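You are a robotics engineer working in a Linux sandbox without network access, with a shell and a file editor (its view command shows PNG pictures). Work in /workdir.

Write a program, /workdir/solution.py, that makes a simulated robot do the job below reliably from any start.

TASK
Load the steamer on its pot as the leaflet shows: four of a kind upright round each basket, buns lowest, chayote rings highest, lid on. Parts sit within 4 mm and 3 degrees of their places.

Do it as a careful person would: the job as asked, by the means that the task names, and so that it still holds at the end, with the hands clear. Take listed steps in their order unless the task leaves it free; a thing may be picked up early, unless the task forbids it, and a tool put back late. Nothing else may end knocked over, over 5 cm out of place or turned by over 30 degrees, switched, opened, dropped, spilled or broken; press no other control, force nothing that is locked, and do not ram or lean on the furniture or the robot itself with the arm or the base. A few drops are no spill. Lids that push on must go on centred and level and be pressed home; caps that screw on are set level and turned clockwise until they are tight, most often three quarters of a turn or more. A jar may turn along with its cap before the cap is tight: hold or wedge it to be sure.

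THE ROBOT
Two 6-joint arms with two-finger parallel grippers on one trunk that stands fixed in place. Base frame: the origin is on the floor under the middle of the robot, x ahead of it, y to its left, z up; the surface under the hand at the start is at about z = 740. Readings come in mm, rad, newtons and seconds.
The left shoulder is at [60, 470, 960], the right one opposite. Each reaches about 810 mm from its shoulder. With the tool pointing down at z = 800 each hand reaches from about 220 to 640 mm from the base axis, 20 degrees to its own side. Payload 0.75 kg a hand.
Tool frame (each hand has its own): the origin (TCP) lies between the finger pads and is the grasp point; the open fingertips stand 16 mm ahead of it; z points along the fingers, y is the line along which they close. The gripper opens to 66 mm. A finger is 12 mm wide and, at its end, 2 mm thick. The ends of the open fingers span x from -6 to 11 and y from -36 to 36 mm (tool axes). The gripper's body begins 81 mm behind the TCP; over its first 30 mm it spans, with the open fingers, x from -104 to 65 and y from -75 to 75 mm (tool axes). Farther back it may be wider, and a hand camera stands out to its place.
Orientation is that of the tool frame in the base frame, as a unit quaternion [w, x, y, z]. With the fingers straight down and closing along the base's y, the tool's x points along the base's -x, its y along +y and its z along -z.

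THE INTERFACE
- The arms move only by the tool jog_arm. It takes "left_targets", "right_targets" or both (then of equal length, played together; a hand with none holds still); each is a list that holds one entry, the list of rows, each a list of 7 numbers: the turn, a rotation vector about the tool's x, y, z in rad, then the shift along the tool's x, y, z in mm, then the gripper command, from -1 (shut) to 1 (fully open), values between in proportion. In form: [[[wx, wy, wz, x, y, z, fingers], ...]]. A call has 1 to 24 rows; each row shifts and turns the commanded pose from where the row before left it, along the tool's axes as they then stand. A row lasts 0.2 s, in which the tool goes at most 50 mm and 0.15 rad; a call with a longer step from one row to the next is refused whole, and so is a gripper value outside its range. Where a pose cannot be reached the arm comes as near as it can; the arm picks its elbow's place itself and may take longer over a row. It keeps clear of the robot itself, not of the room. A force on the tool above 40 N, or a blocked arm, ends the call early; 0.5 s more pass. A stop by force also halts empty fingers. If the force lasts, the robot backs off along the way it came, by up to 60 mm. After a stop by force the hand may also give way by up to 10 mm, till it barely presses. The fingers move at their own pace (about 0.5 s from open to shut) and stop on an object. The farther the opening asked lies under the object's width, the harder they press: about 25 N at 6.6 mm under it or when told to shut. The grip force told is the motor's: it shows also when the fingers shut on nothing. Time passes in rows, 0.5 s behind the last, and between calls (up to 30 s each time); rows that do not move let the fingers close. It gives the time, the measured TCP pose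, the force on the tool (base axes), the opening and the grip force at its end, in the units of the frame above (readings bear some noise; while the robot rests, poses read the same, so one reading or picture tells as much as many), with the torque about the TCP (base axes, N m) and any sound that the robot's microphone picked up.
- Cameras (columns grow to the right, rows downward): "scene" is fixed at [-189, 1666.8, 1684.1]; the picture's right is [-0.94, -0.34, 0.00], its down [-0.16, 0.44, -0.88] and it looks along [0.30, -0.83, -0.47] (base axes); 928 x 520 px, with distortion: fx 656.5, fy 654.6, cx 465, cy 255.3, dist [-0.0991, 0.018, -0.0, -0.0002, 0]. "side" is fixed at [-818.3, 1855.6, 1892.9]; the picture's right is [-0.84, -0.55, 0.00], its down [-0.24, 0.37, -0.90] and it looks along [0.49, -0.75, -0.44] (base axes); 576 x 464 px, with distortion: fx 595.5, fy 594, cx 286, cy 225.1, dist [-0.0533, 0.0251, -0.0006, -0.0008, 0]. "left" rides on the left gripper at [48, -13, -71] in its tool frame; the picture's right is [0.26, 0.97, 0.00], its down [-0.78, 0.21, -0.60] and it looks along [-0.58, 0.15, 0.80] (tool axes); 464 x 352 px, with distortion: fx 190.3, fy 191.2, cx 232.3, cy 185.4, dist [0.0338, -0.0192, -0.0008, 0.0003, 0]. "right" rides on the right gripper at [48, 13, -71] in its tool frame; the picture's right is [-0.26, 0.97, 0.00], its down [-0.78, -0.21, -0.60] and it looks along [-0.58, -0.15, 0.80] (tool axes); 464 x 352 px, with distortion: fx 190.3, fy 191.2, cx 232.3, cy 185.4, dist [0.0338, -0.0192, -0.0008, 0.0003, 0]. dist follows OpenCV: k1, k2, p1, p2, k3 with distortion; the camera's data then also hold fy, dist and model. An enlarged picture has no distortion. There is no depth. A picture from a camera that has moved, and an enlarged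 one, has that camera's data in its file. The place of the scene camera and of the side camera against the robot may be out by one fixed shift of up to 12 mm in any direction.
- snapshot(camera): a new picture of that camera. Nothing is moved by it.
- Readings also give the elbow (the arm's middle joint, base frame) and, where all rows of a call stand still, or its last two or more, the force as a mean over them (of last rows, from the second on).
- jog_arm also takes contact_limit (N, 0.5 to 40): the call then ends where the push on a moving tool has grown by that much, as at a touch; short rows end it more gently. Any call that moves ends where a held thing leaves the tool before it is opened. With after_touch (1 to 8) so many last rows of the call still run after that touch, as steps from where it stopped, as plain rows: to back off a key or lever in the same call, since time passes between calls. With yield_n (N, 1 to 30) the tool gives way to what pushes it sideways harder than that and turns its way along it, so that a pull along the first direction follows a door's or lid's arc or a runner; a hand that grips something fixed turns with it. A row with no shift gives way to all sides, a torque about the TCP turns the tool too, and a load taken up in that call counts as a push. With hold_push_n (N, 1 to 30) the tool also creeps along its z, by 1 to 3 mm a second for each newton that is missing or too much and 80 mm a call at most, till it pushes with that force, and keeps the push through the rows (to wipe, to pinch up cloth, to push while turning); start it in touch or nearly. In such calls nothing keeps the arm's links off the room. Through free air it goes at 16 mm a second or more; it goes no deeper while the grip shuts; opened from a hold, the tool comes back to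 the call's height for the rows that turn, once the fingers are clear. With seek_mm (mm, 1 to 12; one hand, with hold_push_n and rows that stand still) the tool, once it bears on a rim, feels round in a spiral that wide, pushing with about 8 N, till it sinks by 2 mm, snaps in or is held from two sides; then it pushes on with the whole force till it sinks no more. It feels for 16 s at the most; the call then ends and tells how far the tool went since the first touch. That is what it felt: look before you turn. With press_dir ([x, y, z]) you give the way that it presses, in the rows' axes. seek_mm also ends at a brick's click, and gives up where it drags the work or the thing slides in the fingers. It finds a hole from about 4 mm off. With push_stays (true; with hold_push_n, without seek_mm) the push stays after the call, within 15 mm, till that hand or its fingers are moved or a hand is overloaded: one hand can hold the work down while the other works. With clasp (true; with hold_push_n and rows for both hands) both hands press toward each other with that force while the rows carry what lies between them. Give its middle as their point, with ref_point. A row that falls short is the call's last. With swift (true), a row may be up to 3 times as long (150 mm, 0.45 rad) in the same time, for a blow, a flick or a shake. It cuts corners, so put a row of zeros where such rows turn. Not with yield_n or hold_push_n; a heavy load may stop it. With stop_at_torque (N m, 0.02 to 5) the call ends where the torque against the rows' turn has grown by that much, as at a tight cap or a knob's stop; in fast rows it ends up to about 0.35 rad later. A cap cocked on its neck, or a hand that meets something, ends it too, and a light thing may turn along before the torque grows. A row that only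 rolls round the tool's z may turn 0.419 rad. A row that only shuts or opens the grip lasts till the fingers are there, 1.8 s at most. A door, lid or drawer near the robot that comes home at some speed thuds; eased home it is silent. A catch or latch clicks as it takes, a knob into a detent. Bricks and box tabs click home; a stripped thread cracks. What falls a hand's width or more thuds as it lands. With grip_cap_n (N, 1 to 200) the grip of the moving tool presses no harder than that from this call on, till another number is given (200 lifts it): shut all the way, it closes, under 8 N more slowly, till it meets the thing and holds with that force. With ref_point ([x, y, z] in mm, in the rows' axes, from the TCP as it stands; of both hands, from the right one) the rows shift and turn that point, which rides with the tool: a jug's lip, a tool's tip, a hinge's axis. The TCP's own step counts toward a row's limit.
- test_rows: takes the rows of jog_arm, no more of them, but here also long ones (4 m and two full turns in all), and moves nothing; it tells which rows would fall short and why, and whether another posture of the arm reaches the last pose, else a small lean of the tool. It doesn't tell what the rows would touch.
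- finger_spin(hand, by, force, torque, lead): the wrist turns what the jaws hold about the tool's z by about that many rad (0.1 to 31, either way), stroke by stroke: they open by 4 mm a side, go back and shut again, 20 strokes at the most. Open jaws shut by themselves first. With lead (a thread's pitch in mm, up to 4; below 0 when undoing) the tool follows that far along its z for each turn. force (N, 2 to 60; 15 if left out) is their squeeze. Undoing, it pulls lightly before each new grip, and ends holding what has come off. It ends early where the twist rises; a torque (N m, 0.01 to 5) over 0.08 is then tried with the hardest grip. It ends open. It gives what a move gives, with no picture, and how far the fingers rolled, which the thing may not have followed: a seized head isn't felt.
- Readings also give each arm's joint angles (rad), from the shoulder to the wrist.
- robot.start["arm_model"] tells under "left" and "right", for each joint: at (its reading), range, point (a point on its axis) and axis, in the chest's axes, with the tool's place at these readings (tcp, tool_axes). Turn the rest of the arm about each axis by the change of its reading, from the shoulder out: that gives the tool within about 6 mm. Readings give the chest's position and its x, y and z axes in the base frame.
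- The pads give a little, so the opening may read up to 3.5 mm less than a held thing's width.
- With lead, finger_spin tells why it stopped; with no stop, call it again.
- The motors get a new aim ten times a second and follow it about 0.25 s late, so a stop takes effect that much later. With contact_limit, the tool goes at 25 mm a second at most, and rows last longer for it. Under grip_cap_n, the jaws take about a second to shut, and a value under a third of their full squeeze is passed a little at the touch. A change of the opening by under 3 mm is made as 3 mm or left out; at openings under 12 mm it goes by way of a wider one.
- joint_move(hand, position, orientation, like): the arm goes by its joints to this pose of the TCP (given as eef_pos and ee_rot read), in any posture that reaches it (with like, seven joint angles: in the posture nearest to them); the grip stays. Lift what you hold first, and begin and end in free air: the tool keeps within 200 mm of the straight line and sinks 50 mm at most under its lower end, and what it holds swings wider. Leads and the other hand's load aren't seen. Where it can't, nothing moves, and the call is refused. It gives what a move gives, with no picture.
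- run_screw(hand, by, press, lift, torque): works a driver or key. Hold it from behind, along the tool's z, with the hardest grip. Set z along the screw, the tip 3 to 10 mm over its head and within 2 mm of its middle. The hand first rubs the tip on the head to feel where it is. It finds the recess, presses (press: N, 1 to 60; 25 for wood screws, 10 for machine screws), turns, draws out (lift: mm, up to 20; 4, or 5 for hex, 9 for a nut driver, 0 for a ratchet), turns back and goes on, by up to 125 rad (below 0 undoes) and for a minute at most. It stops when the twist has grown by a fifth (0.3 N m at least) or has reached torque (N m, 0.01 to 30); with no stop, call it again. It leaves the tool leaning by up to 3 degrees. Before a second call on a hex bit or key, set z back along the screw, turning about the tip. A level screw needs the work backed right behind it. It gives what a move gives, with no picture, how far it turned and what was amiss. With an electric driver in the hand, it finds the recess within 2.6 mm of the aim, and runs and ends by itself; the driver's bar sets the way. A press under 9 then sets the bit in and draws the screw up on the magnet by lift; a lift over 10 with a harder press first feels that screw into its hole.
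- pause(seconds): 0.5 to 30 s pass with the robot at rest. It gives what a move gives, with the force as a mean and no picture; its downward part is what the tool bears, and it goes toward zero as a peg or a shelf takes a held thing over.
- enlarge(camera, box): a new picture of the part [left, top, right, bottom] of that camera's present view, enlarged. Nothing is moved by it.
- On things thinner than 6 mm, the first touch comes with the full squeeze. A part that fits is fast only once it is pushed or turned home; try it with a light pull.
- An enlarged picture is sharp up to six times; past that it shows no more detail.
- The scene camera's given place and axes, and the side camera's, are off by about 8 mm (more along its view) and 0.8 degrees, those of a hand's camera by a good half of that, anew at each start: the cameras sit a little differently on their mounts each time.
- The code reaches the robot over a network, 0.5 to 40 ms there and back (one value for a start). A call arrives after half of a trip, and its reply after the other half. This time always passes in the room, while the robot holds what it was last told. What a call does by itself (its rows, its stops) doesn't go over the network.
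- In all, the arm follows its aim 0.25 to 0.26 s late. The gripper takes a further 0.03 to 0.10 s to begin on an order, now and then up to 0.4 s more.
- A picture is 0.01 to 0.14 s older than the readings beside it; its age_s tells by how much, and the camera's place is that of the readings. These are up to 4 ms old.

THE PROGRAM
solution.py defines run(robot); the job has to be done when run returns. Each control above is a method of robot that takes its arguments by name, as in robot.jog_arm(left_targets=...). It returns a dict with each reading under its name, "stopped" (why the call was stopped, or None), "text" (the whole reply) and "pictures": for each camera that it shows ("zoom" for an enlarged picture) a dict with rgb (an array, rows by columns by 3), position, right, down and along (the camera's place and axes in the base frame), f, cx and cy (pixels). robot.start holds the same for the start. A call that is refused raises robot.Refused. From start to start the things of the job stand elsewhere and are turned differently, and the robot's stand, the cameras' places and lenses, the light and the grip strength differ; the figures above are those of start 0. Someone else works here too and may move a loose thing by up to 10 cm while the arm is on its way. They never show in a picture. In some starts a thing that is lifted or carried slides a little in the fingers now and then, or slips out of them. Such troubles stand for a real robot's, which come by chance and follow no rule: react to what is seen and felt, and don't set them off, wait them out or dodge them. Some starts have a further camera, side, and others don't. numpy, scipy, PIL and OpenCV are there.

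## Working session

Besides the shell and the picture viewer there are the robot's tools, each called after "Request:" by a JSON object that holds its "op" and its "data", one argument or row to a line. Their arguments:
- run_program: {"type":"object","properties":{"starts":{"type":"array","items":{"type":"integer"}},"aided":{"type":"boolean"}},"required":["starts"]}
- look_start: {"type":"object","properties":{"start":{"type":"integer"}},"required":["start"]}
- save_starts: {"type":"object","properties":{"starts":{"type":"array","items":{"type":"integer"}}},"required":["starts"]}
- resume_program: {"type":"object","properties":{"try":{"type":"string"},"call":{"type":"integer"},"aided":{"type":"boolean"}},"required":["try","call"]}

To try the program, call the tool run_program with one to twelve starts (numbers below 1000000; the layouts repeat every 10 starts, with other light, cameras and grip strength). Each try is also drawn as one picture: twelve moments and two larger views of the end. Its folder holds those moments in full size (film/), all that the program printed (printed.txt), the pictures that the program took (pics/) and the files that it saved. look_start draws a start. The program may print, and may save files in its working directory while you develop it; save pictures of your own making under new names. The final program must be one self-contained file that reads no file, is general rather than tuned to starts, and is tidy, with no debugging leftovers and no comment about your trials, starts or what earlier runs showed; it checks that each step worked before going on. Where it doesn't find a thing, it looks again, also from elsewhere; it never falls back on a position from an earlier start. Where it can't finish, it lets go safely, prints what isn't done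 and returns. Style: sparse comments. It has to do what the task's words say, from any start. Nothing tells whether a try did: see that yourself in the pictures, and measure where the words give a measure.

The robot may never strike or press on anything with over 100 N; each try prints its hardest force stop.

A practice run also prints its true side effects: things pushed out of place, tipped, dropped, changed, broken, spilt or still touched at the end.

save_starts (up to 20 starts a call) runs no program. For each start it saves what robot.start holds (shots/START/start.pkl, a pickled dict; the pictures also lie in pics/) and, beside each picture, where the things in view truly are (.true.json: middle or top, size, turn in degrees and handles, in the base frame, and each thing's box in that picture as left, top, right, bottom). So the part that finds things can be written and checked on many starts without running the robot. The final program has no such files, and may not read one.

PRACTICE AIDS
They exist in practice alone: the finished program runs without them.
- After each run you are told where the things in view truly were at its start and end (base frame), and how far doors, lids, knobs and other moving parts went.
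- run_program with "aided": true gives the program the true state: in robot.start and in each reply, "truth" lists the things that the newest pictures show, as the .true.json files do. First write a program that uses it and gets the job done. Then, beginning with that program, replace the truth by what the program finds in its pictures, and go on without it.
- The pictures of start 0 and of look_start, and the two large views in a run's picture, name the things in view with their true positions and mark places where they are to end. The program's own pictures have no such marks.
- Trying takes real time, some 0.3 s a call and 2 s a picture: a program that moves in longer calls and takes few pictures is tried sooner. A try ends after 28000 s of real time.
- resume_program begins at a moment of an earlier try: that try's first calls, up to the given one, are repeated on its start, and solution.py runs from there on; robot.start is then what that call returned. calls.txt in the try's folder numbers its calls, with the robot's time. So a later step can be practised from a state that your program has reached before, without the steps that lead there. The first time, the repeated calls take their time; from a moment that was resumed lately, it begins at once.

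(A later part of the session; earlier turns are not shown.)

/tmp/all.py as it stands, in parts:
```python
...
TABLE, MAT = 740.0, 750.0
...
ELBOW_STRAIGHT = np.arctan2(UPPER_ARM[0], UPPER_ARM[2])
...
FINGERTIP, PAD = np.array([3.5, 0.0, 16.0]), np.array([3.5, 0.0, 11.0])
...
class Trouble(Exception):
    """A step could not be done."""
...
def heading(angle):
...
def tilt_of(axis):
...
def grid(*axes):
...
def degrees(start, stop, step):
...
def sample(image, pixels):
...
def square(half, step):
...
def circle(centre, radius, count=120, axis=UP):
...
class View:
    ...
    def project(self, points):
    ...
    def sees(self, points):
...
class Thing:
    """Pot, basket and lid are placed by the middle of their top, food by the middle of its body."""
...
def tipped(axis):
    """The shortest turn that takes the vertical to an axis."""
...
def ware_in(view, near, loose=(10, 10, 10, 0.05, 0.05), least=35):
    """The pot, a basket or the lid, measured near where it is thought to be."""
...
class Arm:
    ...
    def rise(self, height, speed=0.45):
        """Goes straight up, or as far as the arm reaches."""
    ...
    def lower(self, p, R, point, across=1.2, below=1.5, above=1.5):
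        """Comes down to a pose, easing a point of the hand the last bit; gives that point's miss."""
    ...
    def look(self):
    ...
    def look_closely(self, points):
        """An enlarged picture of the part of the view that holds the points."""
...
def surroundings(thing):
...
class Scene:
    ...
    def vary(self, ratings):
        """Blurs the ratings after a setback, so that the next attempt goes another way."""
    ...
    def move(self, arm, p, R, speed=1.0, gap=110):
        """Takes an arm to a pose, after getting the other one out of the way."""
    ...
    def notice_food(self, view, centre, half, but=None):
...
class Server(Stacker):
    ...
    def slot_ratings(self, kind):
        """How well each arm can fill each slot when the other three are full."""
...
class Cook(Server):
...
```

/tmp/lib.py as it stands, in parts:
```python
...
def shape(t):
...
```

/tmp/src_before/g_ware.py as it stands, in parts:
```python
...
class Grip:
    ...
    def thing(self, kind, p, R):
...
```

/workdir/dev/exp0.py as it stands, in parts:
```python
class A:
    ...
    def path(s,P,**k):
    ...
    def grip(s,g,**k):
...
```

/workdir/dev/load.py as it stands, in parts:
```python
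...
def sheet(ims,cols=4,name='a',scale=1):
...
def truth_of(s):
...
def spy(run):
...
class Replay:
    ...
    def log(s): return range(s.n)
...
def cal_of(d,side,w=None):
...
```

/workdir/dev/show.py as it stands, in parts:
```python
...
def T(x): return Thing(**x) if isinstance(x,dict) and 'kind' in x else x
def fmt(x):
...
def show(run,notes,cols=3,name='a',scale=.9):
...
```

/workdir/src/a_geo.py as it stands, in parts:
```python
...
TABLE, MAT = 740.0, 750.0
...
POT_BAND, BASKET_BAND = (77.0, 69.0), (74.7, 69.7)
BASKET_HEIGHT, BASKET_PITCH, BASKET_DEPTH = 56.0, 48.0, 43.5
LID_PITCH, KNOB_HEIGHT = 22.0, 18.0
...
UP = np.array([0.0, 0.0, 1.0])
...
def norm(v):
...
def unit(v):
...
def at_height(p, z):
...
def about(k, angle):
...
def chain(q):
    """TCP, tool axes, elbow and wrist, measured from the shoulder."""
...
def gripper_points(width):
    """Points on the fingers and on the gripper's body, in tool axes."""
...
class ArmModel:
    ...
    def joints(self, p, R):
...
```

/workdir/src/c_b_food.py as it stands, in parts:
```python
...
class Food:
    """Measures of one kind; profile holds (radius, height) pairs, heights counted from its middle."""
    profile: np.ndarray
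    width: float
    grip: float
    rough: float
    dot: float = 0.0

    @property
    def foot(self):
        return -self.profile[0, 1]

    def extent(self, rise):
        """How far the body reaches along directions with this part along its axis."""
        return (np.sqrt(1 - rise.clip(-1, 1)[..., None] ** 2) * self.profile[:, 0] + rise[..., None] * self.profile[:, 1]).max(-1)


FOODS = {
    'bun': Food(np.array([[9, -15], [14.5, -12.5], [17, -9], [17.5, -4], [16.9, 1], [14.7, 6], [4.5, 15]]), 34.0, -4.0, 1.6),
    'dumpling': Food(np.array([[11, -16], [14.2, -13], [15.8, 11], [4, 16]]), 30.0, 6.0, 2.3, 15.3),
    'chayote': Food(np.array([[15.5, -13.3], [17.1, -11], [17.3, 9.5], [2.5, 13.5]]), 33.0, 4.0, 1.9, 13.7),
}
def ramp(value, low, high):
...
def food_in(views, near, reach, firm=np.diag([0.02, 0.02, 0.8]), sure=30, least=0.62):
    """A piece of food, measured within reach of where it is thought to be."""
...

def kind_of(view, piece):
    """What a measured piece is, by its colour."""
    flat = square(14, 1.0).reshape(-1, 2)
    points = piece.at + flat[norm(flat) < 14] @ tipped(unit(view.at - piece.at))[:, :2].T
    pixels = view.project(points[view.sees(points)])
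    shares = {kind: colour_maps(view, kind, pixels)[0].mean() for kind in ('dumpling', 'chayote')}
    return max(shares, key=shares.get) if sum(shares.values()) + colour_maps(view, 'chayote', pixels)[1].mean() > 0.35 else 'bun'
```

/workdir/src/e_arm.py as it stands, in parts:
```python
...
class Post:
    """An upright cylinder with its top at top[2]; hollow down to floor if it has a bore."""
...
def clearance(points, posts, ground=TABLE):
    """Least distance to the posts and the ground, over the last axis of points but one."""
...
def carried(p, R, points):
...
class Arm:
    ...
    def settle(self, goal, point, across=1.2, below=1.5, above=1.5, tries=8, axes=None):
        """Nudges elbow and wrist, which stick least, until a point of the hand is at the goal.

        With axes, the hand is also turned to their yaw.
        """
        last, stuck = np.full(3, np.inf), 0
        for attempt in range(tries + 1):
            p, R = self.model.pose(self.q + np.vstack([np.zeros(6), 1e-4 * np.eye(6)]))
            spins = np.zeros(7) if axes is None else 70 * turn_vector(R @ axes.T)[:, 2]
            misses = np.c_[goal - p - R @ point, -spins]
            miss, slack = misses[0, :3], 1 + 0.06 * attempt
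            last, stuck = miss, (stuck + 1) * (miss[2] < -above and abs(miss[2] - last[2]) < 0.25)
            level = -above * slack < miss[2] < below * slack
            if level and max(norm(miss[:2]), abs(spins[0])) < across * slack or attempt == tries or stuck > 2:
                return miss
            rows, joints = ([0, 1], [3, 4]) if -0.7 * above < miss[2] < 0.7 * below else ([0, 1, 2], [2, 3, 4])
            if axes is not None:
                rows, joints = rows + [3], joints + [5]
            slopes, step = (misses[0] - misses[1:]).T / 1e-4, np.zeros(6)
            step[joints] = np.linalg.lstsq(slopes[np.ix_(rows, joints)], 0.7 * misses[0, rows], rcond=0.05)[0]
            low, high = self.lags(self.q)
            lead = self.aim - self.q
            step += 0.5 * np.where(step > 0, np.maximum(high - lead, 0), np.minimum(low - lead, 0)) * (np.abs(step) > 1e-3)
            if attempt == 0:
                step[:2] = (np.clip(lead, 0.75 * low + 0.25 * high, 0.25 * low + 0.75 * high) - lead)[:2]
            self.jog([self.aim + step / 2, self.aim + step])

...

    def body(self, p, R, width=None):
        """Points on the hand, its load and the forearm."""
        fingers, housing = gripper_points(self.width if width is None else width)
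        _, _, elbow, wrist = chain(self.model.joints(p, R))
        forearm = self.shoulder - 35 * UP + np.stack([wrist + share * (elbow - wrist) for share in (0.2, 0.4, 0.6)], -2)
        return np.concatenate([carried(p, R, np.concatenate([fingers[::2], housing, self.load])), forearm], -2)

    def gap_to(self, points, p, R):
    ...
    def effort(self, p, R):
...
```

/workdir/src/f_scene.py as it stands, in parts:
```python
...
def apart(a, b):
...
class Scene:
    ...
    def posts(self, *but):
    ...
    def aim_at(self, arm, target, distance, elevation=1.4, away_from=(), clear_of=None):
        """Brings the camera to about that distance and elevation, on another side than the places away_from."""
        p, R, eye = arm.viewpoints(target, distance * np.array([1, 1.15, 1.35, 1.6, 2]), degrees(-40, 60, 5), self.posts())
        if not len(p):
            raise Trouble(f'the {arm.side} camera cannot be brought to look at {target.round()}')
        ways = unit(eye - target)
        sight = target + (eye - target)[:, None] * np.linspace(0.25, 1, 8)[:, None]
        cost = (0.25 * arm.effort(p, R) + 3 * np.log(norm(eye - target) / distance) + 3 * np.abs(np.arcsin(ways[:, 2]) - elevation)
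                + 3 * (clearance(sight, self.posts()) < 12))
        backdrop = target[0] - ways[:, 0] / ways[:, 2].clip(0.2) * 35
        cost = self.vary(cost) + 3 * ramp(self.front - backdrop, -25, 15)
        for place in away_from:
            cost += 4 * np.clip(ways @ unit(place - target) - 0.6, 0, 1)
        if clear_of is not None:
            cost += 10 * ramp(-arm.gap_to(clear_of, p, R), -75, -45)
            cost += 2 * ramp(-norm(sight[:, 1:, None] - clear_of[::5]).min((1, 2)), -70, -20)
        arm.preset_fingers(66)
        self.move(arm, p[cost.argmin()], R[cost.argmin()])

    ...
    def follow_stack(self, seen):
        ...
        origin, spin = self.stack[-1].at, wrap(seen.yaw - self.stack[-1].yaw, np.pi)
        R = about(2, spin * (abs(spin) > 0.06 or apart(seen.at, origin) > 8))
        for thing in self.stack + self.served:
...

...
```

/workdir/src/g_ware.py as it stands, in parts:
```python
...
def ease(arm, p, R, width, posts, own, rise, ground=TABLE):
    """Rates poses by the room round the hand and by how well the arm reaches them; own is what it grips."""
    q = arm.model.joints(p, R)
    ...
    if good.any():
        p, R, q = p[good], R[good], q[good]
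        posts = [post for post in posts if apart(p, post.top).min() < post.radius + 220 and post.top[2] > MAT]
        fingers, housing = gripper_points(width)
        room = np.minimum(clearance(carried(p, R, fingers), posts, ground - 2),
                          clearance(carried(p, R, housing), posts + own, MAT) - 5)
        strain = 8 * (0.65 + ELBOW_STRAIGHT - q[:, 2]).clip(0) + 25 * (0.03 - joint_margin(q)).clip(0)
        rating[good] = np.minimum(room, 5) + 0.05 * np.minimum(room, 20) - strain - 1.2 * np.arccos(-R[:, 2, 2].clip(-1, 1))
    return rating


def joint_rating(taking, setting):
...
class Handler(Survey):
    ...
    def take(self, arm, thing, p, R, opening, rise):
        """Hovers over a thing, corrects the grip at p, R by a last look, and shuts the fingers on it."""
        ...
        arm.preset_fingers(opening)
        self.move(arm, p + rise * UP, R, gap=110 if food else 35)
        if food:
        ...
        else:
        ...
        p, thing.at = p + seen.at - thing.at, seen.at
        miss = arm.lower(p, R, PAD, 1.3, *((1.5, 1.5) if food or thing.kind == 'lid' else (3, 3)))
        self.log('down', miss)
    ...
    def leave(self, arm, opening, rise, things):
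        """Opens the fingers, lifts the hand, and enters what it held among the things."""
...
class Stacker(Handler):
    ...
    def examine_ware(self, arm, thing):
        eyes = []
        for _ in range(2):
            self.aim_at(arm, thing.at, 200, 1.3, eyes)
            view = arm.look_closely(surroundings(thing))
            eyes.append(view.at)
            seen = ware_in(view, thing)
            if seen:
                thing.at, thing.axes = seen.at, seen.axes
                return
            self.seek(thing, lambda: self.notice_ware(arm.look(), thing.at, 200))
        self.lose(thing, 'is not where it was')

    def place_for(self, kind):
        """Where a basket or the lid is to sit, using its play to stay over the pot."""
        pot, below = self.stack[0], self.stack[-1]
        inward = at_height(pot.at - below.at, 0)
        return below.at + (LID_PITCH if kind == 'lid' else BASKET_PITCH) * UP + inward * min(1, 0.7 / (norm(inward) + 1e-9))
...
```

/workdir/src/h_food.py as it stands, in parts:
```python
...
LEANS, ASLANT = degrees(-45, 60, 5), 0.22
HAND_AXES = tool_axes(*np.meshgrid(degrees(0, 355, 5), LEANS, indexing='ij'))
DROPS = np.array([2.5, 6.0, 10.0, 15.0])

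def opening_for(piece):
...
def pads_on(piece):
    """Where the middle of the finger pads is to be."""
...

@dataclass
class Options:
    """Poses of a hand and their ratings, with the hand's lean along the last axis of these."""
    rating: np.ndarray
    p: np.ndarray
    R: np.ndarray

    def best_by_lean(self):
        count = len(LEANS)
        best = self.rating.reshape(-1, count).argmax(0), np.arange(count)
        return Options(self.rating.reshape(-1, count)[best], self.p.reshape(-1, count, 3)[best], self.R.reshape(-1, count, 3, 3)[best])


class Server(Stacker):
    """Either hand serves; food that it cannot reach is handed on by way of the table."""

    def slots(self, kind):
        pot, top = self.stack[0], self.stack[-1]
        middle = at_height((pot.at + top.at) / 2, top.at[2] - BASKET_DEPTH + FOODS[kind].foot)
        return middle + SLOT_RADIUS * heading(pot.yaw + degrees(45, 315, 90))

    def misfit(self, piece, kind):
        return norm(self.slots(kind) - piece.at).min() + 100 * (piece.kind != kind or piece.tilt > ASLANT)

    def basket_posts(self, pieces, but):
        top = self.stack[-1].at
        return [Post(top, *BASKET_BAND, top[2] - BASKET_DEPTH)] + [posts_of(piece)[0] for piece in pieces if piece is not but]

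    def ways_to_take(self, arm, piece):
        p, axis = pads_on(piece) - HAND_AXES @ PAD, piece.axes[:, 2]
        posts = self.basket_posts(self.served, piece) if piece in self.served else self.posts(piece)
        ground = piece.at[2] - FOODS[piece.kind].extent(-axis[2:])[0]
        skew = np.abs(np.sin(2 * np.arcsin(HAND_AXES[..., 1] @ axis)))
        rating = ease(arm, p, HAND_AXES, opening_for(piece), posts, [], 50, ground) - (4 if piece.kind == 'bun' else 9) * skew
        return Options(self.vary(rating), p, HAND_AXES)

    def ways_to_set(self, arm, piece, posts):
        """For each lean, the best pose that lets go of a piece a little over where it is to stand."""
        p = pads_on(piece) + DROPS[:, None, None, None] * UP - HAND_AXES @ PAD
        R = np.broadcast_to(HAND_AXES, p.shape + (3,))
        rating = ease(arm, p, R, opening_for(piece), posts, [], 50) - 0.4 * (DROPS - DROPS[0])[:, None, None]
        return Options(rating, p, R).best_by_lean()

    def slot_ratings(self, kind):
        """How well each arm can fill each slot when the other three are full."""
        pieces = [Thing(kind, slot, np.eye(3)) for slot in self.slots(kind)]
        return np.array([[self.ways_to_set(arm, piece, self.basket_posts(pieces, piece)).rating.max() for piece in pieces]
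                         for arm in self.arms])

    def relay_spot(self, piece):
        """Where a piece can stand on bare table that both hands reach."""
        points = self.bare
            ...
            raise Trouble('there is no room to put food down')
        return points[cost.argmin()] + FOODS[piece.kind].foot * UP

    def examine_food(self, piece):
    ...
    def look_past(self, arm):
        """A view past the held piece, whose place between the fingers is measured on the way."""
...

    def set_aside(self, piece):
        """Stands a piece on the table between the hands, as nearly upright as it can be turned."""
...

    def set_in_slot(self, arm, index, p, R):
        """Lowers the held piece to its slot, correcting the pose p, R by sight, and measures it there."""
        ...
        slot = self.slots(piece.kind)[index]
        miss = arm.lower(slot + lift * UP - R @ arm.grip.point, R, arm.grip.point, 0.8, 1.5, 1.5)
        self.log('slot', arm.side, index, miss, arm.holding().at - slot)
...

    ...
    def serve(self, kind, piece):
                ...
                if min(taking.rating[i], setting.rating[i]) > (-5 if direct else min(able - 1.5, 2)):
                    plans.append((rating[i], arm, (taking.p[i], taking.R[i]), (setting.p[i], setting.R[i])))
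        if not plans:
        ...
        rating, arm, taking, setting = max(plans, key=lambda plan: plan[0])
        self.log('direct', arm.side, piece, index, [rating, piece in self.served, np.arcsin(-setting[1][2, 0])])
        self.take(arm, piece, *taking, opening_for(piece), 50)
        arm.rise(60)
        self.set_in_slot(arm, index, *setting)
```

```bash
cd /workdir && python3 - <<'E'
import re
def sub(f,a,b,c=1):
    s=open(f).read();assert s.count(a)>=1,(f,a);open(f,'w').write(s.replace(a,b) if c==0 else s.replace(a,b,c))
sub('src/a_geo.py','56.0, 48.0, 43.5','56.0, 48.0, 44.0')
f='src/c_b_food.py'
sub(f,"""np.array([[9, -15], [14.5, -12.5], [17, -9], [17.5, -4], [16.9, 1], [14.7, 6], [4.5, 15]])""","""np.array([[9, -14.8], [14.3, -12.4], [16.8, -8.9], [17.3, -4], [16.7, 1], [14.5, 5.9], [4.5, 14.8]])""")
sub(f,"""np.array([[15.5, -13.3], [17.1, -11], [17.3, 9.5], [2.5, 13.5]]), 33.0, 4.0, 1.9, 13.7)""","""np.array([[15.3, -13.1], [16.9, -10.9], [17.1, 9.4], [2.5, 13.3]]), 33.0, 6.0, 1.9, 13.5)""")
s=open(f).read();i=s.index('def kind_of')
open(f,'w').write(s[:i]+'''def kind_of(view, piece):
    """What a measured piece is, by its colour; overexposed yellow looks green and does not count."""
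    flat = square(17, 1.0).reshape(-1, 2)
    points = piece.at + flat[norm(flat) < 17] @ tipped(unit(view.at - piece.at))[:, :2].T
    pixels = view.project(points[view.sees(points)])
    red, yellow, rgb = (sample(image, pixels) for image in (view.redness, view.yellowness, view.rgb))
    if ((red < -0.1) & (yellow > 0.3) & (rgb[:, 1] < 240)).mean() > 0.015:
        return 'chayote'
    return 'dumpling' if (red + yellow > 0.3).mean() > 0.35 else 'bun'
''')
f='src/e_arm.py'
sub(f,"""            last, stuck = miss, (stuck + 1) * (miss[2] < -above and abs(miss[2] - last[2]) < 0.25)
            level = -above * slack < miss[2] < below * slack
            if level and max(norm(miss[:2]), abs(spins[0])) < across * slack or attempt == tries or stuck > 2:
                return miss
""","""            last, stuck = miss, (stuck + 1) * (miss[2] < -above and abs(miss[2] - last[2]) < 0.25)
            level = -above * slack < miss[2] < below * slack
            touching = miss[2] < -above and self.reply[self.side + '_ft_force'][2] > 6
            if level and max(norm(miss[:2]), abs(spins[0])) < across * slack or attempt == tries or stuck > 2 or touching:
                return miss
""")
sub(f,'''    def body(self, p, R, width=None):
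        """Points on the hand, its load and the forearm."""
        fingers, housing = gripper_points(self.width if width is None else width)
        _, _, elbow, wrist = chain(self.model.joints(p, R))
        forearm = self.shoulder - 35 * UP + np.stack([wrist + share * (elbow - wrist) for share in (0.2, 0.4, 0.6)], -2)
        return np.concatenate([carried(p, R, np.concatenate([fingers[::2], housing, self.load])), forearm], -2)
''','''    def forearm(self, q):
        """Points along the forearm's underside."""
        _, _, elbow, wrist = chain(q)
        return self.shoulder - 35 * UP + np.stack([wrist + share * (elbow - wrist) for share in (0.2, 0.4, 0.6)], -2)

    def body(self, p, R, width=None):
        """Points on the hand, its load and the forearm."""
        fingers, housing = gripper_points(self.width if width is None else width)
        hand = carried(p, R, np.concatenate([fingers[::2], housing, self.load]))
        return np.concatenate([hand, self.forearm(self.model.joints(p, R))], -2)
''')
f='src/f_scene.py'
sub(f,"""        cost = (0.25 * arm.effort(p, R) + 3 * np.log(norm(eye - target) / distance) + 3 * np.abs(np.arcsin(ways[:, 2]) - elevation)
                + 3 * (clearance(sight, self.posts()) < 12))
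""","""        cost = (0.25 * arm.effort(p, R) + 3 * np.log(norm(eye - target) / distance) + 3 * np.abs(np.arcsin(ways[:, 2]) - elevation)
                + 25 * (0.53 - ways[:, 2]).clip(0) + 3 * (clearance(sight, self.posts()) < 12))
""")
sub(f,"R = about(2, spin * (abs(spin) > 0.06 or apart(seen.at, origin) > 8))","R = about(2, spin * (abs(spin) > 0.025 or apart(seen.at, origin) > 8))")
f='src/g_ware.py'
sub(f,"""        posts = [post for post in posts if apart(p, post.top).min() < post.radius + 220 and post.top[2] > MAT]
        fingers, housing = gripper_points(width)
        room = np.minimum(clearance(carried(p, R, fingers), posts, ground - 2),
                          clearance(carried(p, R, housing), posts + own, MAT) - 5)
""","""        near = [post for post in posts if apart(p, post.top).min() < post.radius + 220 and post.top[2] > MAT]
        fingers, housing = gripper_points(width)
        room = np.min([clearance(carried(p, R, fingers), near, ground - 2), clearance(carried(p, R, housing), near + own, MAT) - 5,
                       clearance(arm.forearm(q), posts + own) - 30], 0)
""")
sub(f,"rating[good] = np.minimum(room, 5) + 0.05 * np.minimum(room, 20) - strain - 1.2 * np.arccos(-R[:, 2, 2].clip(-1, 1))",
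"rating[good] = np.interp(room, [-20, 0.5, 5, 20], [-80, 0.5, 5.25, 6]) - strain - 1.2 * np.arccos(-R[:, 2, 2].clip(-1, 1))")
E
cat > /tmp/x4.py <<'E'
exec(open('/workdir/dev/show.py').read().split("if __name__")[0])
class Done(Exception): pass
def cook(run,level=1):
    d=spy(run);w=[n for n in d['notes'] if n[1]=='world'][0]
    class Rb: start=d['start']
    s=Cook(Rb);s.log=lambda *a:print(*[fmt(x) for x in a])
    for a in s.arms: a.model=cal_of(d,a.side)
    s.stack=[T(x) for x in w[2]];s.loose=[T(x) for x in w[3]];s.bare,s.room=w[4];s.unexplored=[]
    s.leaflet=Post(at_height(s.stack[0].at+[330,0,0],1000),150);s.front=s.bare[s.room>12][:,0].min()-14
    for i in range(level): s.stack.append(Thing('basket',s.stack[-1].at+48*UP,s.stack[0].axes))
    return s
if __name__=='__main__':
  for st in range(10):
    out=[]
    for lv,kind in enumerate(FOODS,1):
        s=cook('017_start%d'%st,lv);out.append(s.slot_ratings(kind).max(0).round(1))
    print(st,s.stack[0].at.round(),*out)
E
time python3 /tmp/x4.py
```

```text
0 [452.  77. 810.] [4.  2.9 4.  4. ] [5.4 5.2 5.4 5.4] [4.9 5.  5.  5.3]
1 [485.  31. 810.] [2.3 0.8 0.7 0.8] [5.2 4.8 4.7 4.8] [2.6 3.8 3.2 3.6]
2 [507.  91. 810.] [3.4 2.6 1.6 0.8] [5.4 4.9 4.9 5. ] [4.8 4.2 4.7 4.2]
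3 [551. 111. 810.] [1.7 0.7 0.5 0.9] [5.1 4.8 4.7 4.8] [2.3 3.2 3.5 4.3]
4 [481. 126. 810.] [4.2 4.2 4.2 4.2] [5.4 5.4 5.3 5.4] [5.3 5.3 5.2 5.2]
5 [486.  37. 810.] [0.9 1.7 0.7 0.8] [4.8 5.2 4.9 4.8] [3.6 2.2 4.  3.2]
6 [541. -28. 810.] [-3.4 -3.3 -2.8 -3.1] [0.8 1.6 1.5 1.9] [-2.5 -0.9 -2.   0.8]
7 [383.  98. 810.] [3.9 3.7 3.9 3.9] [5.4 5.4 5.4 5.4] [5.3 5.3 5.3 5.3]
8 [477.  26. 810.] [0.8 0.5 0.9 1.6] [4.8 4.7 4.8 5.2] [3.8 2.9 3.9 2.1]
9 [488. -27. 810.] [0.8 0.8 2.3 0.8] [4.8 4.8 5.2 4.8] [3.6 3.3 2.5 4.5]
real	0m19.324s
user	0m19.239s
sys	0m0.500s
```

```bash
cd /workdir && python3 - <<'E'
def sub(f,a,b,c=1):
    s=open(f).read();assert s.count(a)>=1,(f,a);open(f,'w').write(s.replace(a,b) if c==0 else s.replace(a,b,c))
f='src/h_food.py'
sub(f,"DROPS = np.array([2.5, 6.0, 10.0, 15.0])","DROPS = np.array([0.8, 3.0, 6.0, 10.0])")
sub(f,"- 0.4 * (DROPS - DROPS[0])","- 0.8 * (DROPS - DROPS[0])")
E
cat > /tmp/x5.py <<'E'
exec(open('/tmp/x4.py').read().split("if __name__")[0])
for g in (-4,-1):
  FOODS['bun'].grip=g
  for st in (1,2,3,5,6,8,9):
    for lv,kind in list(enumerate(FOODS,1))[::2 if g==-4 else 5]:
        s=cook('017_start%d'%st,lv);pieces=[Thing(kind,x,np.eye(3)) for x in s.slots(kind)];out=[]
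        for pc in pieces:
            best=None
            for a in s.arms:
                o=s.ways_to_set(a,pc,s.basket_posts(pieces,pc));i=o.rating.argmax()
                if best is None or o.rating[i]>best[0]:
                    p,R=o.p[i],o.R[i];q=a.model.joints(p,R);fi,ho=gripper_points(opening_for(pc));po=s.basket_posts(pieces,pc)
                    best=(o.rating[i],a.side[0],np.degrees(LEANS[i]),(p+R@PAD-pads_on(pc))[2],clearance(carried(p,R,fi),po),clearance(carried(p,R,ho),po),q[2]-ELBOW_STRAIGHT)
            out.append('%4.1f %s l%3d d%4.1f f%4.1f h%3.0f e%.2f'%best)
        print(g,st,kind[:3],' | '.join(out))
E
python3 /tmp/x5.py
```

```text
Traceback (most recent call last):
  File "/tmp/x5.py", line 1, in <module>
    exec(open('/tmp/x4.py').read().split("if __name__")[0])
    ~~~~^^^^^^^^^^^^^^^^^^^^^^^^^^^^^^^^^^^^^^^^^^^^^^^^^^^
  File "<string>", line 1
    exec(open('/workdir/dev/show.py').read().split("
                                                   ^
SyntaxError: unterminated string literal (detected at line 1)
```

```bash
cd /workdir && sed -n '1,/return s$/p' /tmp/x4.py > dev/cook.py && sed -i "1s#.*#exec(open('/workdir/dev/cook.py').read())#" /tmp/x5.py && python3 /tmp/x5.py
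```

```text
-4 1 bun  1.3 l l  0 d 0.8 f 1.9 h 39 e0.57 | -0.9 l l-20 d 3.0 f 1.2 h 28 e0.69 | -1.4 l l-25 d 3.0 f 1.0 h 22 e0.63 | -0.9 l l-20 d 3.0 f 1.2 h 28 e0.68
-4 1 cha  0.7 l l 10 d 3.0 f 2.6 h 43 e0.70 |  3.6 l l-25 d 0.8 f 4.4 h 27 e0.59 |  1.8 l l-29 d 0.8 f 2.9 h 22 e0.58 |  3.4 l l-25 d 0.8 f 4.3 h 27 e0.57
-4 2 bun  2.3 l l  5 d 0.8 f 2.3 h 39 e0.68 |  1.7 l l  5 d 0.8 f 2.5 h 39 e0.54 |  0.1 l l-20 d 0.8 f 0.6 h 26 e0.85 |  0.2 l l-20 d 0.8 f 0.6 h 26 e0.92
-4 2 cha  4.3 l l  0 d 0.8 f 5.1 h 47 e0.53 |  3.6 l l-25 d 0.8 f 4.0 h 27 e0.65 |  3.6 l l-25 d 0.8 f 4.0 h 27 e0.81 |  3.5 l l-25 d 0.8 f 3.8 h 27 e0.90
-4 3 bun  1.0 l l  0 d 0.8 f 1.6 h 39 e0.56 | -0.1 l l-20 d 0.8 f 0.6 h 26 e0.62 | -0.7 l l-20 d 0.8 f 0.6 h 26 e0.54 | -1.1 l l 25 d 3.0 f 1.2 h  8 e0.79
-4 3 cha  0.5 l l 10 d 0.8 f 0.7 h 41 e0.70 |  2.7 l l-25 d 0.8 f 3.7 h 27 e0.57 |  3.0 l l-29 d 0.8 f 3.5 h 21 e0.67 |  3.8 l l-25 d 0.8 f 4.1 h 27 e0.65
-4 5 bun -0.0 l l-20 d 0.8 f 0.5 h 26 e0.63 |  1.2 l l  0 d 0.8 f 1.6 h 39 e0.59 |  0.2 l l-20 d 0.8 f 0.6 h 26 e0.72 | -0.4 l l-20 d 0.8 f 0.5 h 26 e0.59
-4 5 cha  3.0 l l-25 d 0.8 f 4.0 h 27 e0.57 |  2.0 l l  5 d 0.8 f 2.9 h 44 e0.53 |  3.5 l l-25 d 0.8 f 3.8 h 27 e0.69 |  2.2 l l-29 d 0.8 f 2.7 h 21 e0.71
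-4 6 bun -9.0 l l-25 d 0.8 f-1.7 h 26 e0.62 | -7.0 r l 10 d 6.0 f 0.2 h 38 e0.41 | -8.0 r l 29 d10.0 f 2.2 h  8 e0.37 | -8.8 r l-35 d10.0 f 0.9 h 16 e0.44
-4 6 cha -7.8 r l-35 d10.0 f 1.3 h 25 e0.52 | -6.2 r l 20 d10.0 f 2.0 h 45 e0.58 | -7.5 r l-35 d10.0 f 1.4 h 25 e0.54 | -3.1 r l 40 d 6.0 f 2.3 h  8 e0.59
-4 8 bun  0.2 l l-20 d 0.8 f 0.6 h 26 e0.66 | -1.0 l l-20 d 0.8 f 0.6 h 26 e0.50 |  0.2 l l-20 d 0.8 f 0.6 h 26 e0.67 |  1.1 l l  0 d 0.8 f 1.6 h 39 e0.58
-4 8 cha  3.3 l l-25 d 0.8 f 3.9 h 27 e0.62 |  2.3 l l-29 d 0.8 f 3.0 h 21 e0.62 |  3.4 l l-25 d 0.8 f 3.9 h 27 e0.62 |  0.5 l l 10 d 0.8 f 0.7 h 41 e0.71
-4 9 bun -1.2 r l 25 d 3.0 f 1.0 h  8 e0.67 | -0.8 r l-20 d 0.8 f 0.3 h 26 e0.66 |  1.4 r l  0 d 0.8 f 1.8 h 39 e0.59 | -0.9 r l-20 d 3.0 f 1.2 h 28 e0.74
-4 9 cha  2.8 r l-25 d 0.8 f 4.2 h 26 e0.52 |  2.9 r l-25 d 0.8 f 4.2 h 26 e0.52 |  2.4 r l  5 d 0.8 f 3.3 h 44 e0.53 |  4.1 r l-25 d 0.8 f 4.4 h 27 e0.66
-1 1 bun  2.4 l l  0 d 0.8 f 3.0 h 42 e0.56 |  0.9 l l-20 d 0.8 f 1.3 h 29 e0.69 |  0.4 l l-25 d 0.8 f 1.1 h 22 e0.63 |  1.0 l l-20 d 0.8 f 1.3 h 29 e0.68
-1 2 bun  4.1 l l -5 d 0.8 f 4.3 h 41 e0.60 |  3.3 l l -5 d 0.8 f 4.3 h 41 e0.51 |  0.8 l l 25 d 0.8 f 1.3 h  9 e0.92 |  0.9 l l 25 d 0.8 f 1.3 h  9 e1.01
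-1 3 bun  1.9 l l  0 d 0.8 f 2.6 h 42 e0.56 |  0.9 l l-20 d 0.8 f 1.5 h 29 e0.62 |  0.5 l l 25 d 0.8 f 1.1 h  9 e0.64 |  0.7 l l 25 d 0.8 f 1.2 h  9 e0.79
-1 5 bun  0.8 l l 25 d 0.8 f 1.3 h  9 e0.74 |  2.0 l l  0 d 0.8 f 2.4 h 42 e0.59 |  0.9 l l 25 d 0.8 f 1.4 h  9 e0.83 |  0.8 l l-25 d 0.8 f 1.2 h 23 e0.70
-1 6 bun -5.9 r l-29 d 6.0 f 0.8 h 23 e0.40 | -4.6 r l 10 d 3.0 f 0.2 h 38 e0.41 | -5.3 r l 29 d 6.0 f 1.7 h  7 e0.37 | -5.6 r l-35 d 6.0 f 0.9 h 15 e0.44
-1 8 bun  0.8 l l 25 d 0.8 f 1.3 h  9 e0.77 |  0.5 l l-25 d 0.8 f 1.0 h 22 e0.65 |  0.8 l l 25 d 0.8 f 1.3 h  9 e0.78 |  1.8 l l  0 d 0.8 f 2.3 h 42 e0.57
-1 9 bun  0.6 r l 25 d 0.8 f 1.1 h  9 e0.67 |  1.0 r l-20 d 0.8 f 1.4 h 29 e0.66 |  2.5 r l  0 d 0.8 f 2.9 h 42 e0.59 |  0.8 r l-20 d 0.8 f 1.2 h 29 e0.74
```

```bash
cd /workdir && python3 - <<'E'
def sub(f,a,b,c=1):
    s=open(f).read();assert s.count(a)>=1,(f,a);open(f,'w').write(s.replace(a,b) if c==0 else s.replace(a,b,c))
def between(f,a,b,new):
    s=open(f).read();i=s.index(a);j=s.index(b,i);open(f,'w').write(s[:i]+new+s[j:])
sub('src/c_b_food.py','34.0, -4.0, 1.6','34.0, -2.0, 1.6')
f='src/h_food.py'
between(f,'@dataclass\nclass Options','class Server','''@dataclass
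class Options:
    """Poses of a hand and their ratings; on a grid, the hand's lean runs along the last axis of these."""
    rating: np.ndarray
    p: np.ndarray
    R: np.ndarray

    def __getitem__(self, which):
        return Options(self.rating[which], self.p[which], np.broadcast_to(self.R, self.p.shape + (3,))[which])

    def best_by_lean(self):
        leans = np.arange(len(LEANS))
        return self[np.unravel_index(self.rating.reshape(-1, len(leans)).argmax(0), self.rating.shape[:-1]) + (leans,)]


@dataclass
class Turn:
    """A way to take a piece and put it down; slant is the angle that is left to the axis aimed at."""
    rating: float
    slant: float = np.pi
    arm: Arm = None
    taking: Options = None
    setting: Options = None


''')
between(f,'    def ways_to_take','    def slot_ratings','''    def ways_to_take(self, arm, piece):
        p, axis, penalty = pads_on(piece) - HAND_AXES @ PAD, piece.axes[:, 2], 0
        ground = piece.at[2] - FOODS[piece.kind].extent(-axis[2:])[0]
        if piece in self.served:
            aside, up = (part[:, None, None, None] for part in grid((0, -3.5, 3.5), (0, 3)))
            p = p + aside * np.cross(HAND_AXES[..., 1], UP) + up * UP
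            posts, penalty = self.basket_posts(self.served, piece), 0.4 * (np.abs(aside) + up)[..., 0]
        else:
            posts = self.posts(piece)
            if not ((self.room > 24) & (apart(self.bare, piece.at) < 8)).any():
                ground = max(ground, MAT)
                p = p + max(MAT + 7 - pads_on(piece)[2], 0) * UP
        skew = np.abs(np.sin(2 * np.arcsin(HAND_AXES[..., 1] @ axis)))
        rating = ease(arm, p, np.broadcast_to(HAND_AXES, p.shape + (3,)), opening_for(piece), posts, [], 50, ground)
        return Options(self.vary(rating - (4 if piece.kind == 'bun' else 9) * skew - penalty), p, HAND_AXES)

    def ways_to_set(self, arm, piece, posts):
        """For each lean, the best pose that lets go of a piece a little over where it is to stand."""
        p = pads_on(piece) + DROPS[:, None, None, None] * UP - HAND_AXES @ PAD
        rating = ease(arm, p, np.broadcast_to(HAND_AXES, p.shape + (3,)), opening_for(piece), posts, [], 50, TABLE - 3)
        return Options(rating - 0.8 * (DROPS - DROPS[0])[:, None, None], p, HAND_AXES).best_by_lean()

''')
between(f,'    def set_aside','    def set_in_slot','''    def best_turn(self, piece, axis, settings):
        """The way that brings a piece nearest to an axis, given each arm's ways to put it down."""
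        best, topples = Turn(-np.inf), FOODS[piece.kind].topples
        for arm, setting in zip(self.arms, settings):
            taking = self.ways_to_take(arm, piece)
            taking, setting = taking[taking.rating > -4], setting[setting.rating > -6]
            if taking.rating.size and setting.rating.size:
                slant = np.arccos((piece.axes[:, 2] @ taking.R @ (axis @ setting.R).T).clip(-1, 1))
                rating = joint_rating(taking.rating[:, None], setting.rating) - 12 * slant - 25 * ramp(slant, topples - 0.3, topples + 0.05)
                i, j = np.unravel_index(rating.argmax(), rating.shape)
                if rating[i, j] > best.rating:
                    best = Turn(rating[i, j], slant[i, j], arm, taking[i], setting[j])
        return best

    def plan_aside(self, piece, spot):
        """Stands a piece up if one move can, and else lays it down pointing the way from which one move can."""
        food = FOODS[piece.kind]
        upright = [self.ways_to_set(arm, Thing(piece.kind, spot + food.foot * UP, np.eye(3)), self.posts(piece)) for arm in self.arms]
        direct = self.best_turn(piece, UP, upright)
        if direct.slant < food.topples - 0.15:
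            return direct
        loose, self.loose = self.loose, [thing for thing in self.loose if thing is not piece]
        try:
            lying = [Thing(piece.kind, spot + food.width / 2 * UP, tipped(way)) for way in heading(degrees(0, 330, 30))]
            rating, goal = max(((self.best_turn(goal, UP, upright).rating, goal) for goal in lying), key=lambda pair: pair[0])
            settings = [self.ways_to_take(arm, goal) for arm in self.arms]
        finally:
            self.loose = loose
        detour = self.best_turn(piece, goal.axes[:, 2], settings)
        return detour if rating > direct.rating + 8 and detour.arm else direct

    def set_aside(self, piece):
        """Puts a piece on the table between the hands, as nearly upright as it can be turned."""
        food, spot, opening = FOODS[piece.kind], self.relay_spot(piece), opening_for(piece)
        plan = self.plan_aside(piece, spot)
        if not plan.arm:
            raise Trouble(f'no grip was found for a {piece.kind}')
        arm, R = plan.arm, plan.setting.R
        self.log('aside', arm.side, piece, spot, plan.rating, np.degrees([np.arcsin(-plan.taking.R[2, 0]), np.arcsin(-R[2, 0]), plan.slant]))
        self.take(arm, piece, plan.taking.p, plan.taking.R, opening, 50)
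        arm.rise(60)
        self.move(arm, plan.setting.p + 50 * UP, R, 0.8)
        self.notice_food(self.look_past(arm), spot, 70)
        if any(apart(thing.at, spot) < 48 for thing in self.loose):
            raise Trouble('the place for putting food down is taken')
        p = spot + (food.extent(-piece.axes[2:, 2])[0] + DROPS[0]) * UP - R @ arm.grip.point
        arm.lower(at_height(p, max(p[2], plan.setting.p[2] - 1)), R, arm.grip.point, 3, 1.5, 2)
        self.leave(arm, opening, 50, self.loose)
        piece.at, piece.axes = at_height(piece.at, TABLE + food.foot), np.eye(3)

''')
sub(f,"        return points[cost.argmin()] + FOODS[piece.kind].foot * UP\n","        return points[cost.argmin()]\n")
sub(f,"plans.append((rating[i], arm, (taking.p[i], taking.R[i]), (setting.p[i], setting.R[i])))","plans.append((rating[i], arm, taking[i], setting[i]))")
sub(f,"np.arcsin(-setting[1][2, 0])])","np.arcsin(-setting.R[2, 0])])")
sub(f,"self.take(arm, piece, *taking, opening_for(piece), 50)","self.take(arm, piece, taking.p, taking.R, opening_for(piece), 50)")
sub(f,"self.set_in_slot(arm, index, *setting)","self.set_in_slot(arm, index, setting.p, setting.R)")
sub(f,"arm.grip.point, 0.8, 1.5, 1.5)","arm.grip.point, 0.8, 1.5, 1.0)")
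f='src/c_b_food.py'
sub(f,"    rough: float\n","    rough: float\n    topples: float\n")
sub(f,"34.0, -2.0, 1.6)","34.0, -2.0, 1.6, 0.8)")
sub(f,"2.3, 15.3)","2.3, 0.55, 15.3)")
sub(f,"1.9, 13.5)","1.9, 0.6, 13.5)")
f='src/g_ware.py'
between(f,"        self.move(arm, p + rise * UP, R, gap=110 if food else 35)","        miss = arm.lower(p, R, PAD","""        for _ in range(2):
            self.move(arm, p + rise * UP, R, gap=110 if food else 35)
            if food:
                seen = food_in([arm.look_closely(surroundings(thing))], thing, 15, np.diag([0.02, 0.02, 2.0]), 150,
                               0.35 if thing in self.served else 0.5)
            else:
                seen = ware_in(arm.look(), thing, (6, 6, 1, 0.004, 0.004), 10)
            self.log('hover', arm.side, thing, seen)
            if not seen or norm(seen.at - thing.at) > 15 or seen.tilt > thing.tilt + 0.5:
                raise Trouble(f'a {thing.kind} is not where it was')
            shift = seen.at - thing.at
            p, thing.at = p + shift, seen.at
            if norm(shift) < 6:
                break
""")
E
cat > /tmp/x6.py <<'E'
exec(open('/workdir/dev/cook.py').read())
for st in (9,7,4):
  s=cook('017_start%d'%st,2);s.loose=[]
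  for kind,at,tilt in [('dumpling',None,90),('chayote',None,90),('bun',None,90),('bun',None,131),('dumpling',None,180)]:
    out=[];t=time.time()
    for az in (0,60,120,180,240,300)[:1 if tilt==180 else 6]:
        p=Thing(kind,np.zeros(3),about(2,np.radians(az))@about(1,np.radians(tilt)));spot=s.relay_spot(p);p.at=spot+16*UP;s.loose=[p]
        pl=s.plan_aside(p,spot);a=pl.setting.R@pl.taking.R.T@p.axes[:,2];o='%s %.0f t%.0f'%(pl.arm.side[0],pl.rating,np.degrees(tilt_of(a)))
        if tilt_of(a)>.9:
            p.axes=tipped(unit(at_height(a,0)));pl=s.plan_aside(p,spot);a=pl.setting.R@pl.taking.R.T@p.axes[:,2];o+=' > %s %.0f t%.0f'%(pl.arm.side[0],pl.rating,np.degrees(tilt_of(a)))
        out.append(o)
    print(st,spot.round(),kind[:3],tilt,' | '.join(out),'%.0fs'%(time.time()-t))
E
python3 /tmp/x6.py
```

```text
9 [340.  77. 740.] dum 90 l 7 t90 > l 5 t5 | l 5 t5 | l 1 t11 | l 5 t5 | r 1 t11 | l 8 t90 > l 5 t5 6s
9 [340.  77. 740.] cha 90 l 7 t90 > l 4 t10 | l 4 t10 | l 1 t11 | l 4 t10 | r 0 t11 | l 8 t90 > l 4 t10 6s
9 [340.  77. 740.] bun 90 l 7 t90 > l 4 t10 | l 4 t10 | l 2 t16 | l 4 t10 | r 1 t16 | r -7 t31 4s
9 [340.  77. 740.] bun 131 r -2 t103 > l 3 t11 | l 7 t91 > l 4 t10 | l 1 t95 > l 4 t10 | l 7 t91 > l 4 t10 | r 1 t93 > l 4 t10 | r 6 t91 > l 4 t10 13s
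9 [336.   1. 740.] dum 180 r -15 t100 > l 3 t7 2s/tmp/all.py:1886: RuntimeWarning: invalid value encountered in arcsin
  skew = np.abs(np.sin(2 * np.arcsin(HAND_AXES[..., 1] @ axis)))
Traceback (most recent call last):
  File "/tmp/x6.py", line 10, in <module>
    p.axes=tipped(unit(at_height(a,0)));pl=s.plan_aside(p,spot);a=pl.setting.R@pl.taking.R.T@p.axes[:,2];o+=' > %s %.0f t%.0f'%(pl.arm.side[0],pl.rating,np.degrees(tilt_of(a)))
                                                                  ^^^^^^^^^^^^
AttributeError: 'NoneType' object has no attribute 'R'
```

```bash
cd /workdir && python3 - <<'E'
def sub(f,a,b,c=1):
    s=open(f).read();assert s.count(a)>=1,(f,a);open(f,'w').write(s.replace(a,b) if c==0 else s.replace(a,b,c))
sub('src/h_food.py',"np.arcsin(HAND_AXES[..., 1] @ axis)","np.arcsin((HAND_AXES[..., 1] @ axis).clip(-1, 1))")
E
cat > /tmp/x7.py <<'E'
exec(open('/workdir/dev/show.py').read().split("if __name__")[0])
for s in range(10):
    print(s,[(t['name'][-8:],t['centre'],{k:v for k,v in t.items() if 'tilt' in k or 'tip' in k}) for t in truth_of(s) if any(('tilt' in k or 'tip' in k) and v>8 for k,v in t.items())])
for run in sorted(glob.glob('/workdir/runs/01[4-7]_start*')):
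    run=os.path.basename(run)
    try: d=spy(run)
    except Exception: continue
    for n in d['notes']:
        if n[1]=='aside' and n[3]['kind']=='bun' and T(n[3]).tilt>.3: print(run,n[0],*[fmt(x) for x in n[2:]])
E
python3 /tmp/x7.py; python3 /tmp/x6.py 2>&1 | tail -12
```

```text
0 [('ote ring', [278.0, -407.0, 758.0], {'tilt': 20})]
1 [('ote ring', [260.0, -379.0, 759.0], {'tilt': 23})]
2 [('hite bun', [365.0, -392.0, 759.0], {'tilt': 26}), ('ote ring', [652.0, -288.0, 758.0], {'tilt': 21})]
3 [('dumpling', [334.0, -154.0, 755.0], {'tilt': 89})]
4 [('hite bun', [630.0, -95.0, 753.0], {'tilt': 131}), ('dumpling', [497.0, -375.0, 755.0], {'tilt': 89})]
5 [('dumpling', [332.0, -76.0, 755.0], {'tilt': 89}), ('ote ring', [675.0, -264.0, 757.0], {'tilt': 90})]
6 [('dumpling', [332.0, -142.0, 755.0], {'tilt': 89}), ('dumpling', [615.0, -529.0, 755.0], {'tilt': 89})]
7 [('hite bun', [375.0, -388.0, 753.0], {'tilt': 131}), ('dumpling', [633.0, -152.0, 755.0], {'tilt': 89}), ('ote ring', [234.0, -344.0, 757.0], {'tilt': 92})]
8 [('dumpling', [546.0, -529.0, 755.0], {'tilt': 89}), ('ote ring', [308.0, -419.0, 759.0], {'tilt': 22}), ('ote ring', [323.0, -503.0, 759.0], {'tilt': 25})]
9 [('hite bun', [292.0, -443.0, 759.0], {'tilt': 48}), ('dumpling', [668.0, -442.0, 755.0], {'tilt': 89}), ('ote ring', [652.0, -312.0, 759.0], {'tilt': 24})]
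015_start4 172 left bun[ 629.  -102.8  754.3] y-94.6 t127.6 [281.48  30.56 755.  ] -99.71 5.53 [0. 0.]
015_start4 179 left bun[ 627.9 -103.6  753.9] y-115.9 t142.2 [281.48  30.56 755.  ] -99.12 5.53 [0. 0.]
015_start4 186 left bun[ 627.1 -104.6  754.5] y-139.7 t138.9 [281.48  30.56 755.  ] -99.34 5.53 [0. 0.]
015_start4 193 left bun[ 629.2 -104.7  754. ] y-167.7 t134.5 [281.48  30.56 755.  ] -99.73 5.53 [0. 0.]
015_start4 200 left bun[ 629.2 -104.4  753.9] y-169.5 t132.4 [281.48  30.56 755.  ] -99.65 5.53 [0. 0.]
015_start4 206 left bun[ 629.1 -104.6  753.5] y-160.2 t134.4 [281.48  30.56 755.  ] -99.27 5.53 [0. 0.]
015_start4 212 left bun[ 629.3 -104.6  753.5] y-163.5 t134.2 [281.48  30.56 755.  ] -99.48 5.53 [0. 0.]
015_start4 218 left bun[ 629.2 -104.5  753.7] y-157.0 t134.4 [281.48  30.56 755.  ] -99.07 5.53 [0. 0.]
015_start4 224 left bun[ 629.2 -104.9  754.1] y-177.2 t131.4 [281.48  30.56 755.  ] -99.17 5.53 [0. 0.]
015_start4 230 left bun[ 629.3 -104.9  754. ] y-177.2 t131.4 [281.48  30.56 755.  ] -99.17 5.53 [0. 0.]
017_start2 217 right bun[ 358.6 -392.7  758.1] y0.1 t30.5 [331.12  -0.86 755.  ] 7.13 [-20.    10.     0.62] 2.50
017_start9 145 right bun[ 304.  -438.8  759.7] y-4.7 t48.8 [336.26   1.46 755.  ] 4.03 [  5.  -30.   13.8] 2.50
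9 [340.  77. 740.] dum 90 l 7 t90 > l 5 t5 | l 5 t5 | l 1 t11 | l 5 t5 | r 1 t11 | l 8 t90 > l 5 t5 6s
9 [340.  77. 740.] cha 90 l 7 t90 > l 4 t10 | l 4 t10 | l 1 t11 | l 4 t10 | r 0 t11 | l 8 t90 > l 4 t10 6s
9 [340.  77. 740.] bun 90 l 7 t90 > l 4 t10 | l 4 t10 | l 2 t16 | l 4 t10 | r 1 t16 | r -7 t31 4s
9 [340.  77. 740.] bun 131 r -2 t103 > l 3 t11 | l 7 t91 > l 4 t10 | l 1 t95 > l 4 t10 | l 7 t91 > l 4 t10 | r 1 t93 > l 4 t10 | r 6 t91 > l 4 t10 12s
9 [336.   1. 740.] dum 180 r -15 t100 > l 3 t7 2s
Traceback (most recent call last):
  File "/tmp/x6.py", line 10, in <module>
    p.axes=tipped(unit(at_height(a,0)));pl=s.plan_aside(p,spot);a=pl.setting.R@pl.taking.R.T@p.axes[:,2];o+=' > %s %.0f t%.0f'%(pl.arm.side[0],pl.rating,np.degrees(tilt_of(a)))
                                                                  ^^^^^^^^^^^^
AttributeError: 'NoneType' object has no attribute 'R'
```

```bash
cd /workdir && cat > /tmp/x8.py <<'E'
exec(open('/workdir/dev/cook.py').read())
ims=[]
for st in range(10):
  s=cook('017_start%d'%st,2)
  p=Thing('dumpling',np.zeros(3),np.eye(3));spot=s.relay_spot(p)
  up=[s.ways_to_set(a,Thing('dumpling',spot+16*UP,np.eye(3)),s.posts()) for a in s.arms]
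  out=[]
  for way in heading(degrees(0,330,30)):
      t=s.best_turn(Thing('dumpling',spot+15*UP,tipped(way)),UP,up);out.append('%3.0f/%2.0f'%(t.rating,np.degrees(t.slant)))
  print(st,spot.round(),*out)
  im=np.zeros((330,300,3),np.uint8);f=lambda q:np.c_[(350-q[...,1])/2.5,(850-q[...,0])/2.5].astype(int)
  u=f(s.bare);ok=(u>=0).all(1)&(u[:,0]<300)&(u[:,1]<330);im[u[ok,1],u[ok,0]]=(150,110,70);im=cv2.dilate(im,np.ones((2,2)))
  for t in s.stack[:1]+s.loose: cv2.circle(im,tuple(f(t.at)[0].tolist()),7 if t.kind in FOODS else 30,(255,255,255),1)
  cv2.circle(im,tuple(f(spot)[0].tolist()),5,(0,255,0),-1);cv2.putText(im,str(st),(5,20),0,.7,(255,0,255),2);ims.append(im)
sheet(ims,5,'a',.86)
E
python3 /tmp/x8.py
```

```text
0 [268.   1. 740.]  -7/16  -6/20  -3/14   3/10  -2/16   5/ 5 -18/27   2/15  -2/14   5/ 5   5/ 5   5/ 5
1 [285.  -1. 740.]  -5/20  -6/20   5/ 5   5/ 5   1/15   3/10 -13/25   2/15  -2/16   2/10   2/15   4/10
2 [331.  -1. 740.] -12/18  -5/20   0/11   5/ 5   2/11   5/ 5   5/ 5   5/ 5   2/11   5/ 5   4/10   4/10
3 [379.  59. 740.] -20/30 -20/30  -7/15   5/ 5   3/10   5/ 5   5/ 5   5/ 5   4/10   5/ 5   1/15 -10/16
4 [285.  34. 740.]  -1/16  -3/15   5/ 5   5/ 5  -5/18   4/10   2/15   2/15   5/ 5   5/ 5   5/ 5   5/ 5
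5 [326.   1. 740.] -28/45 -28/45 -27/35  -1/11  -0/11   5/ 5   5/ 5   5/ 5   0/11   2/15   0/11 -29/50
6 [333.  -0. 740.] -15/22   5/ 5   5/ 5   5/ 5   3/11   5/ 5   5/ 5   5/ 5   2/11   5/ 5   5/ 5  -3/15
7 [527.  26. 740.] -46/88 -46/86 -37/85 -45/85 -47/88 -38/90 -41/60 -30/30   5/ 5  -9/16 -41/60 -38/90
8 [337. -50. 740.] -28/45 -28/45 -28/45 -28/45   4/10   5/ 5   5/ 5   5/ 5  -0/16   5/ 5   5/ 5 -28/40
9 [336.   1. 740.] -29/50 -30/55 -13/21   5/ 5   1/11   5/ 5   5/ 5   5/ 5   1/11 -20/22 -28/40 -29/50
```

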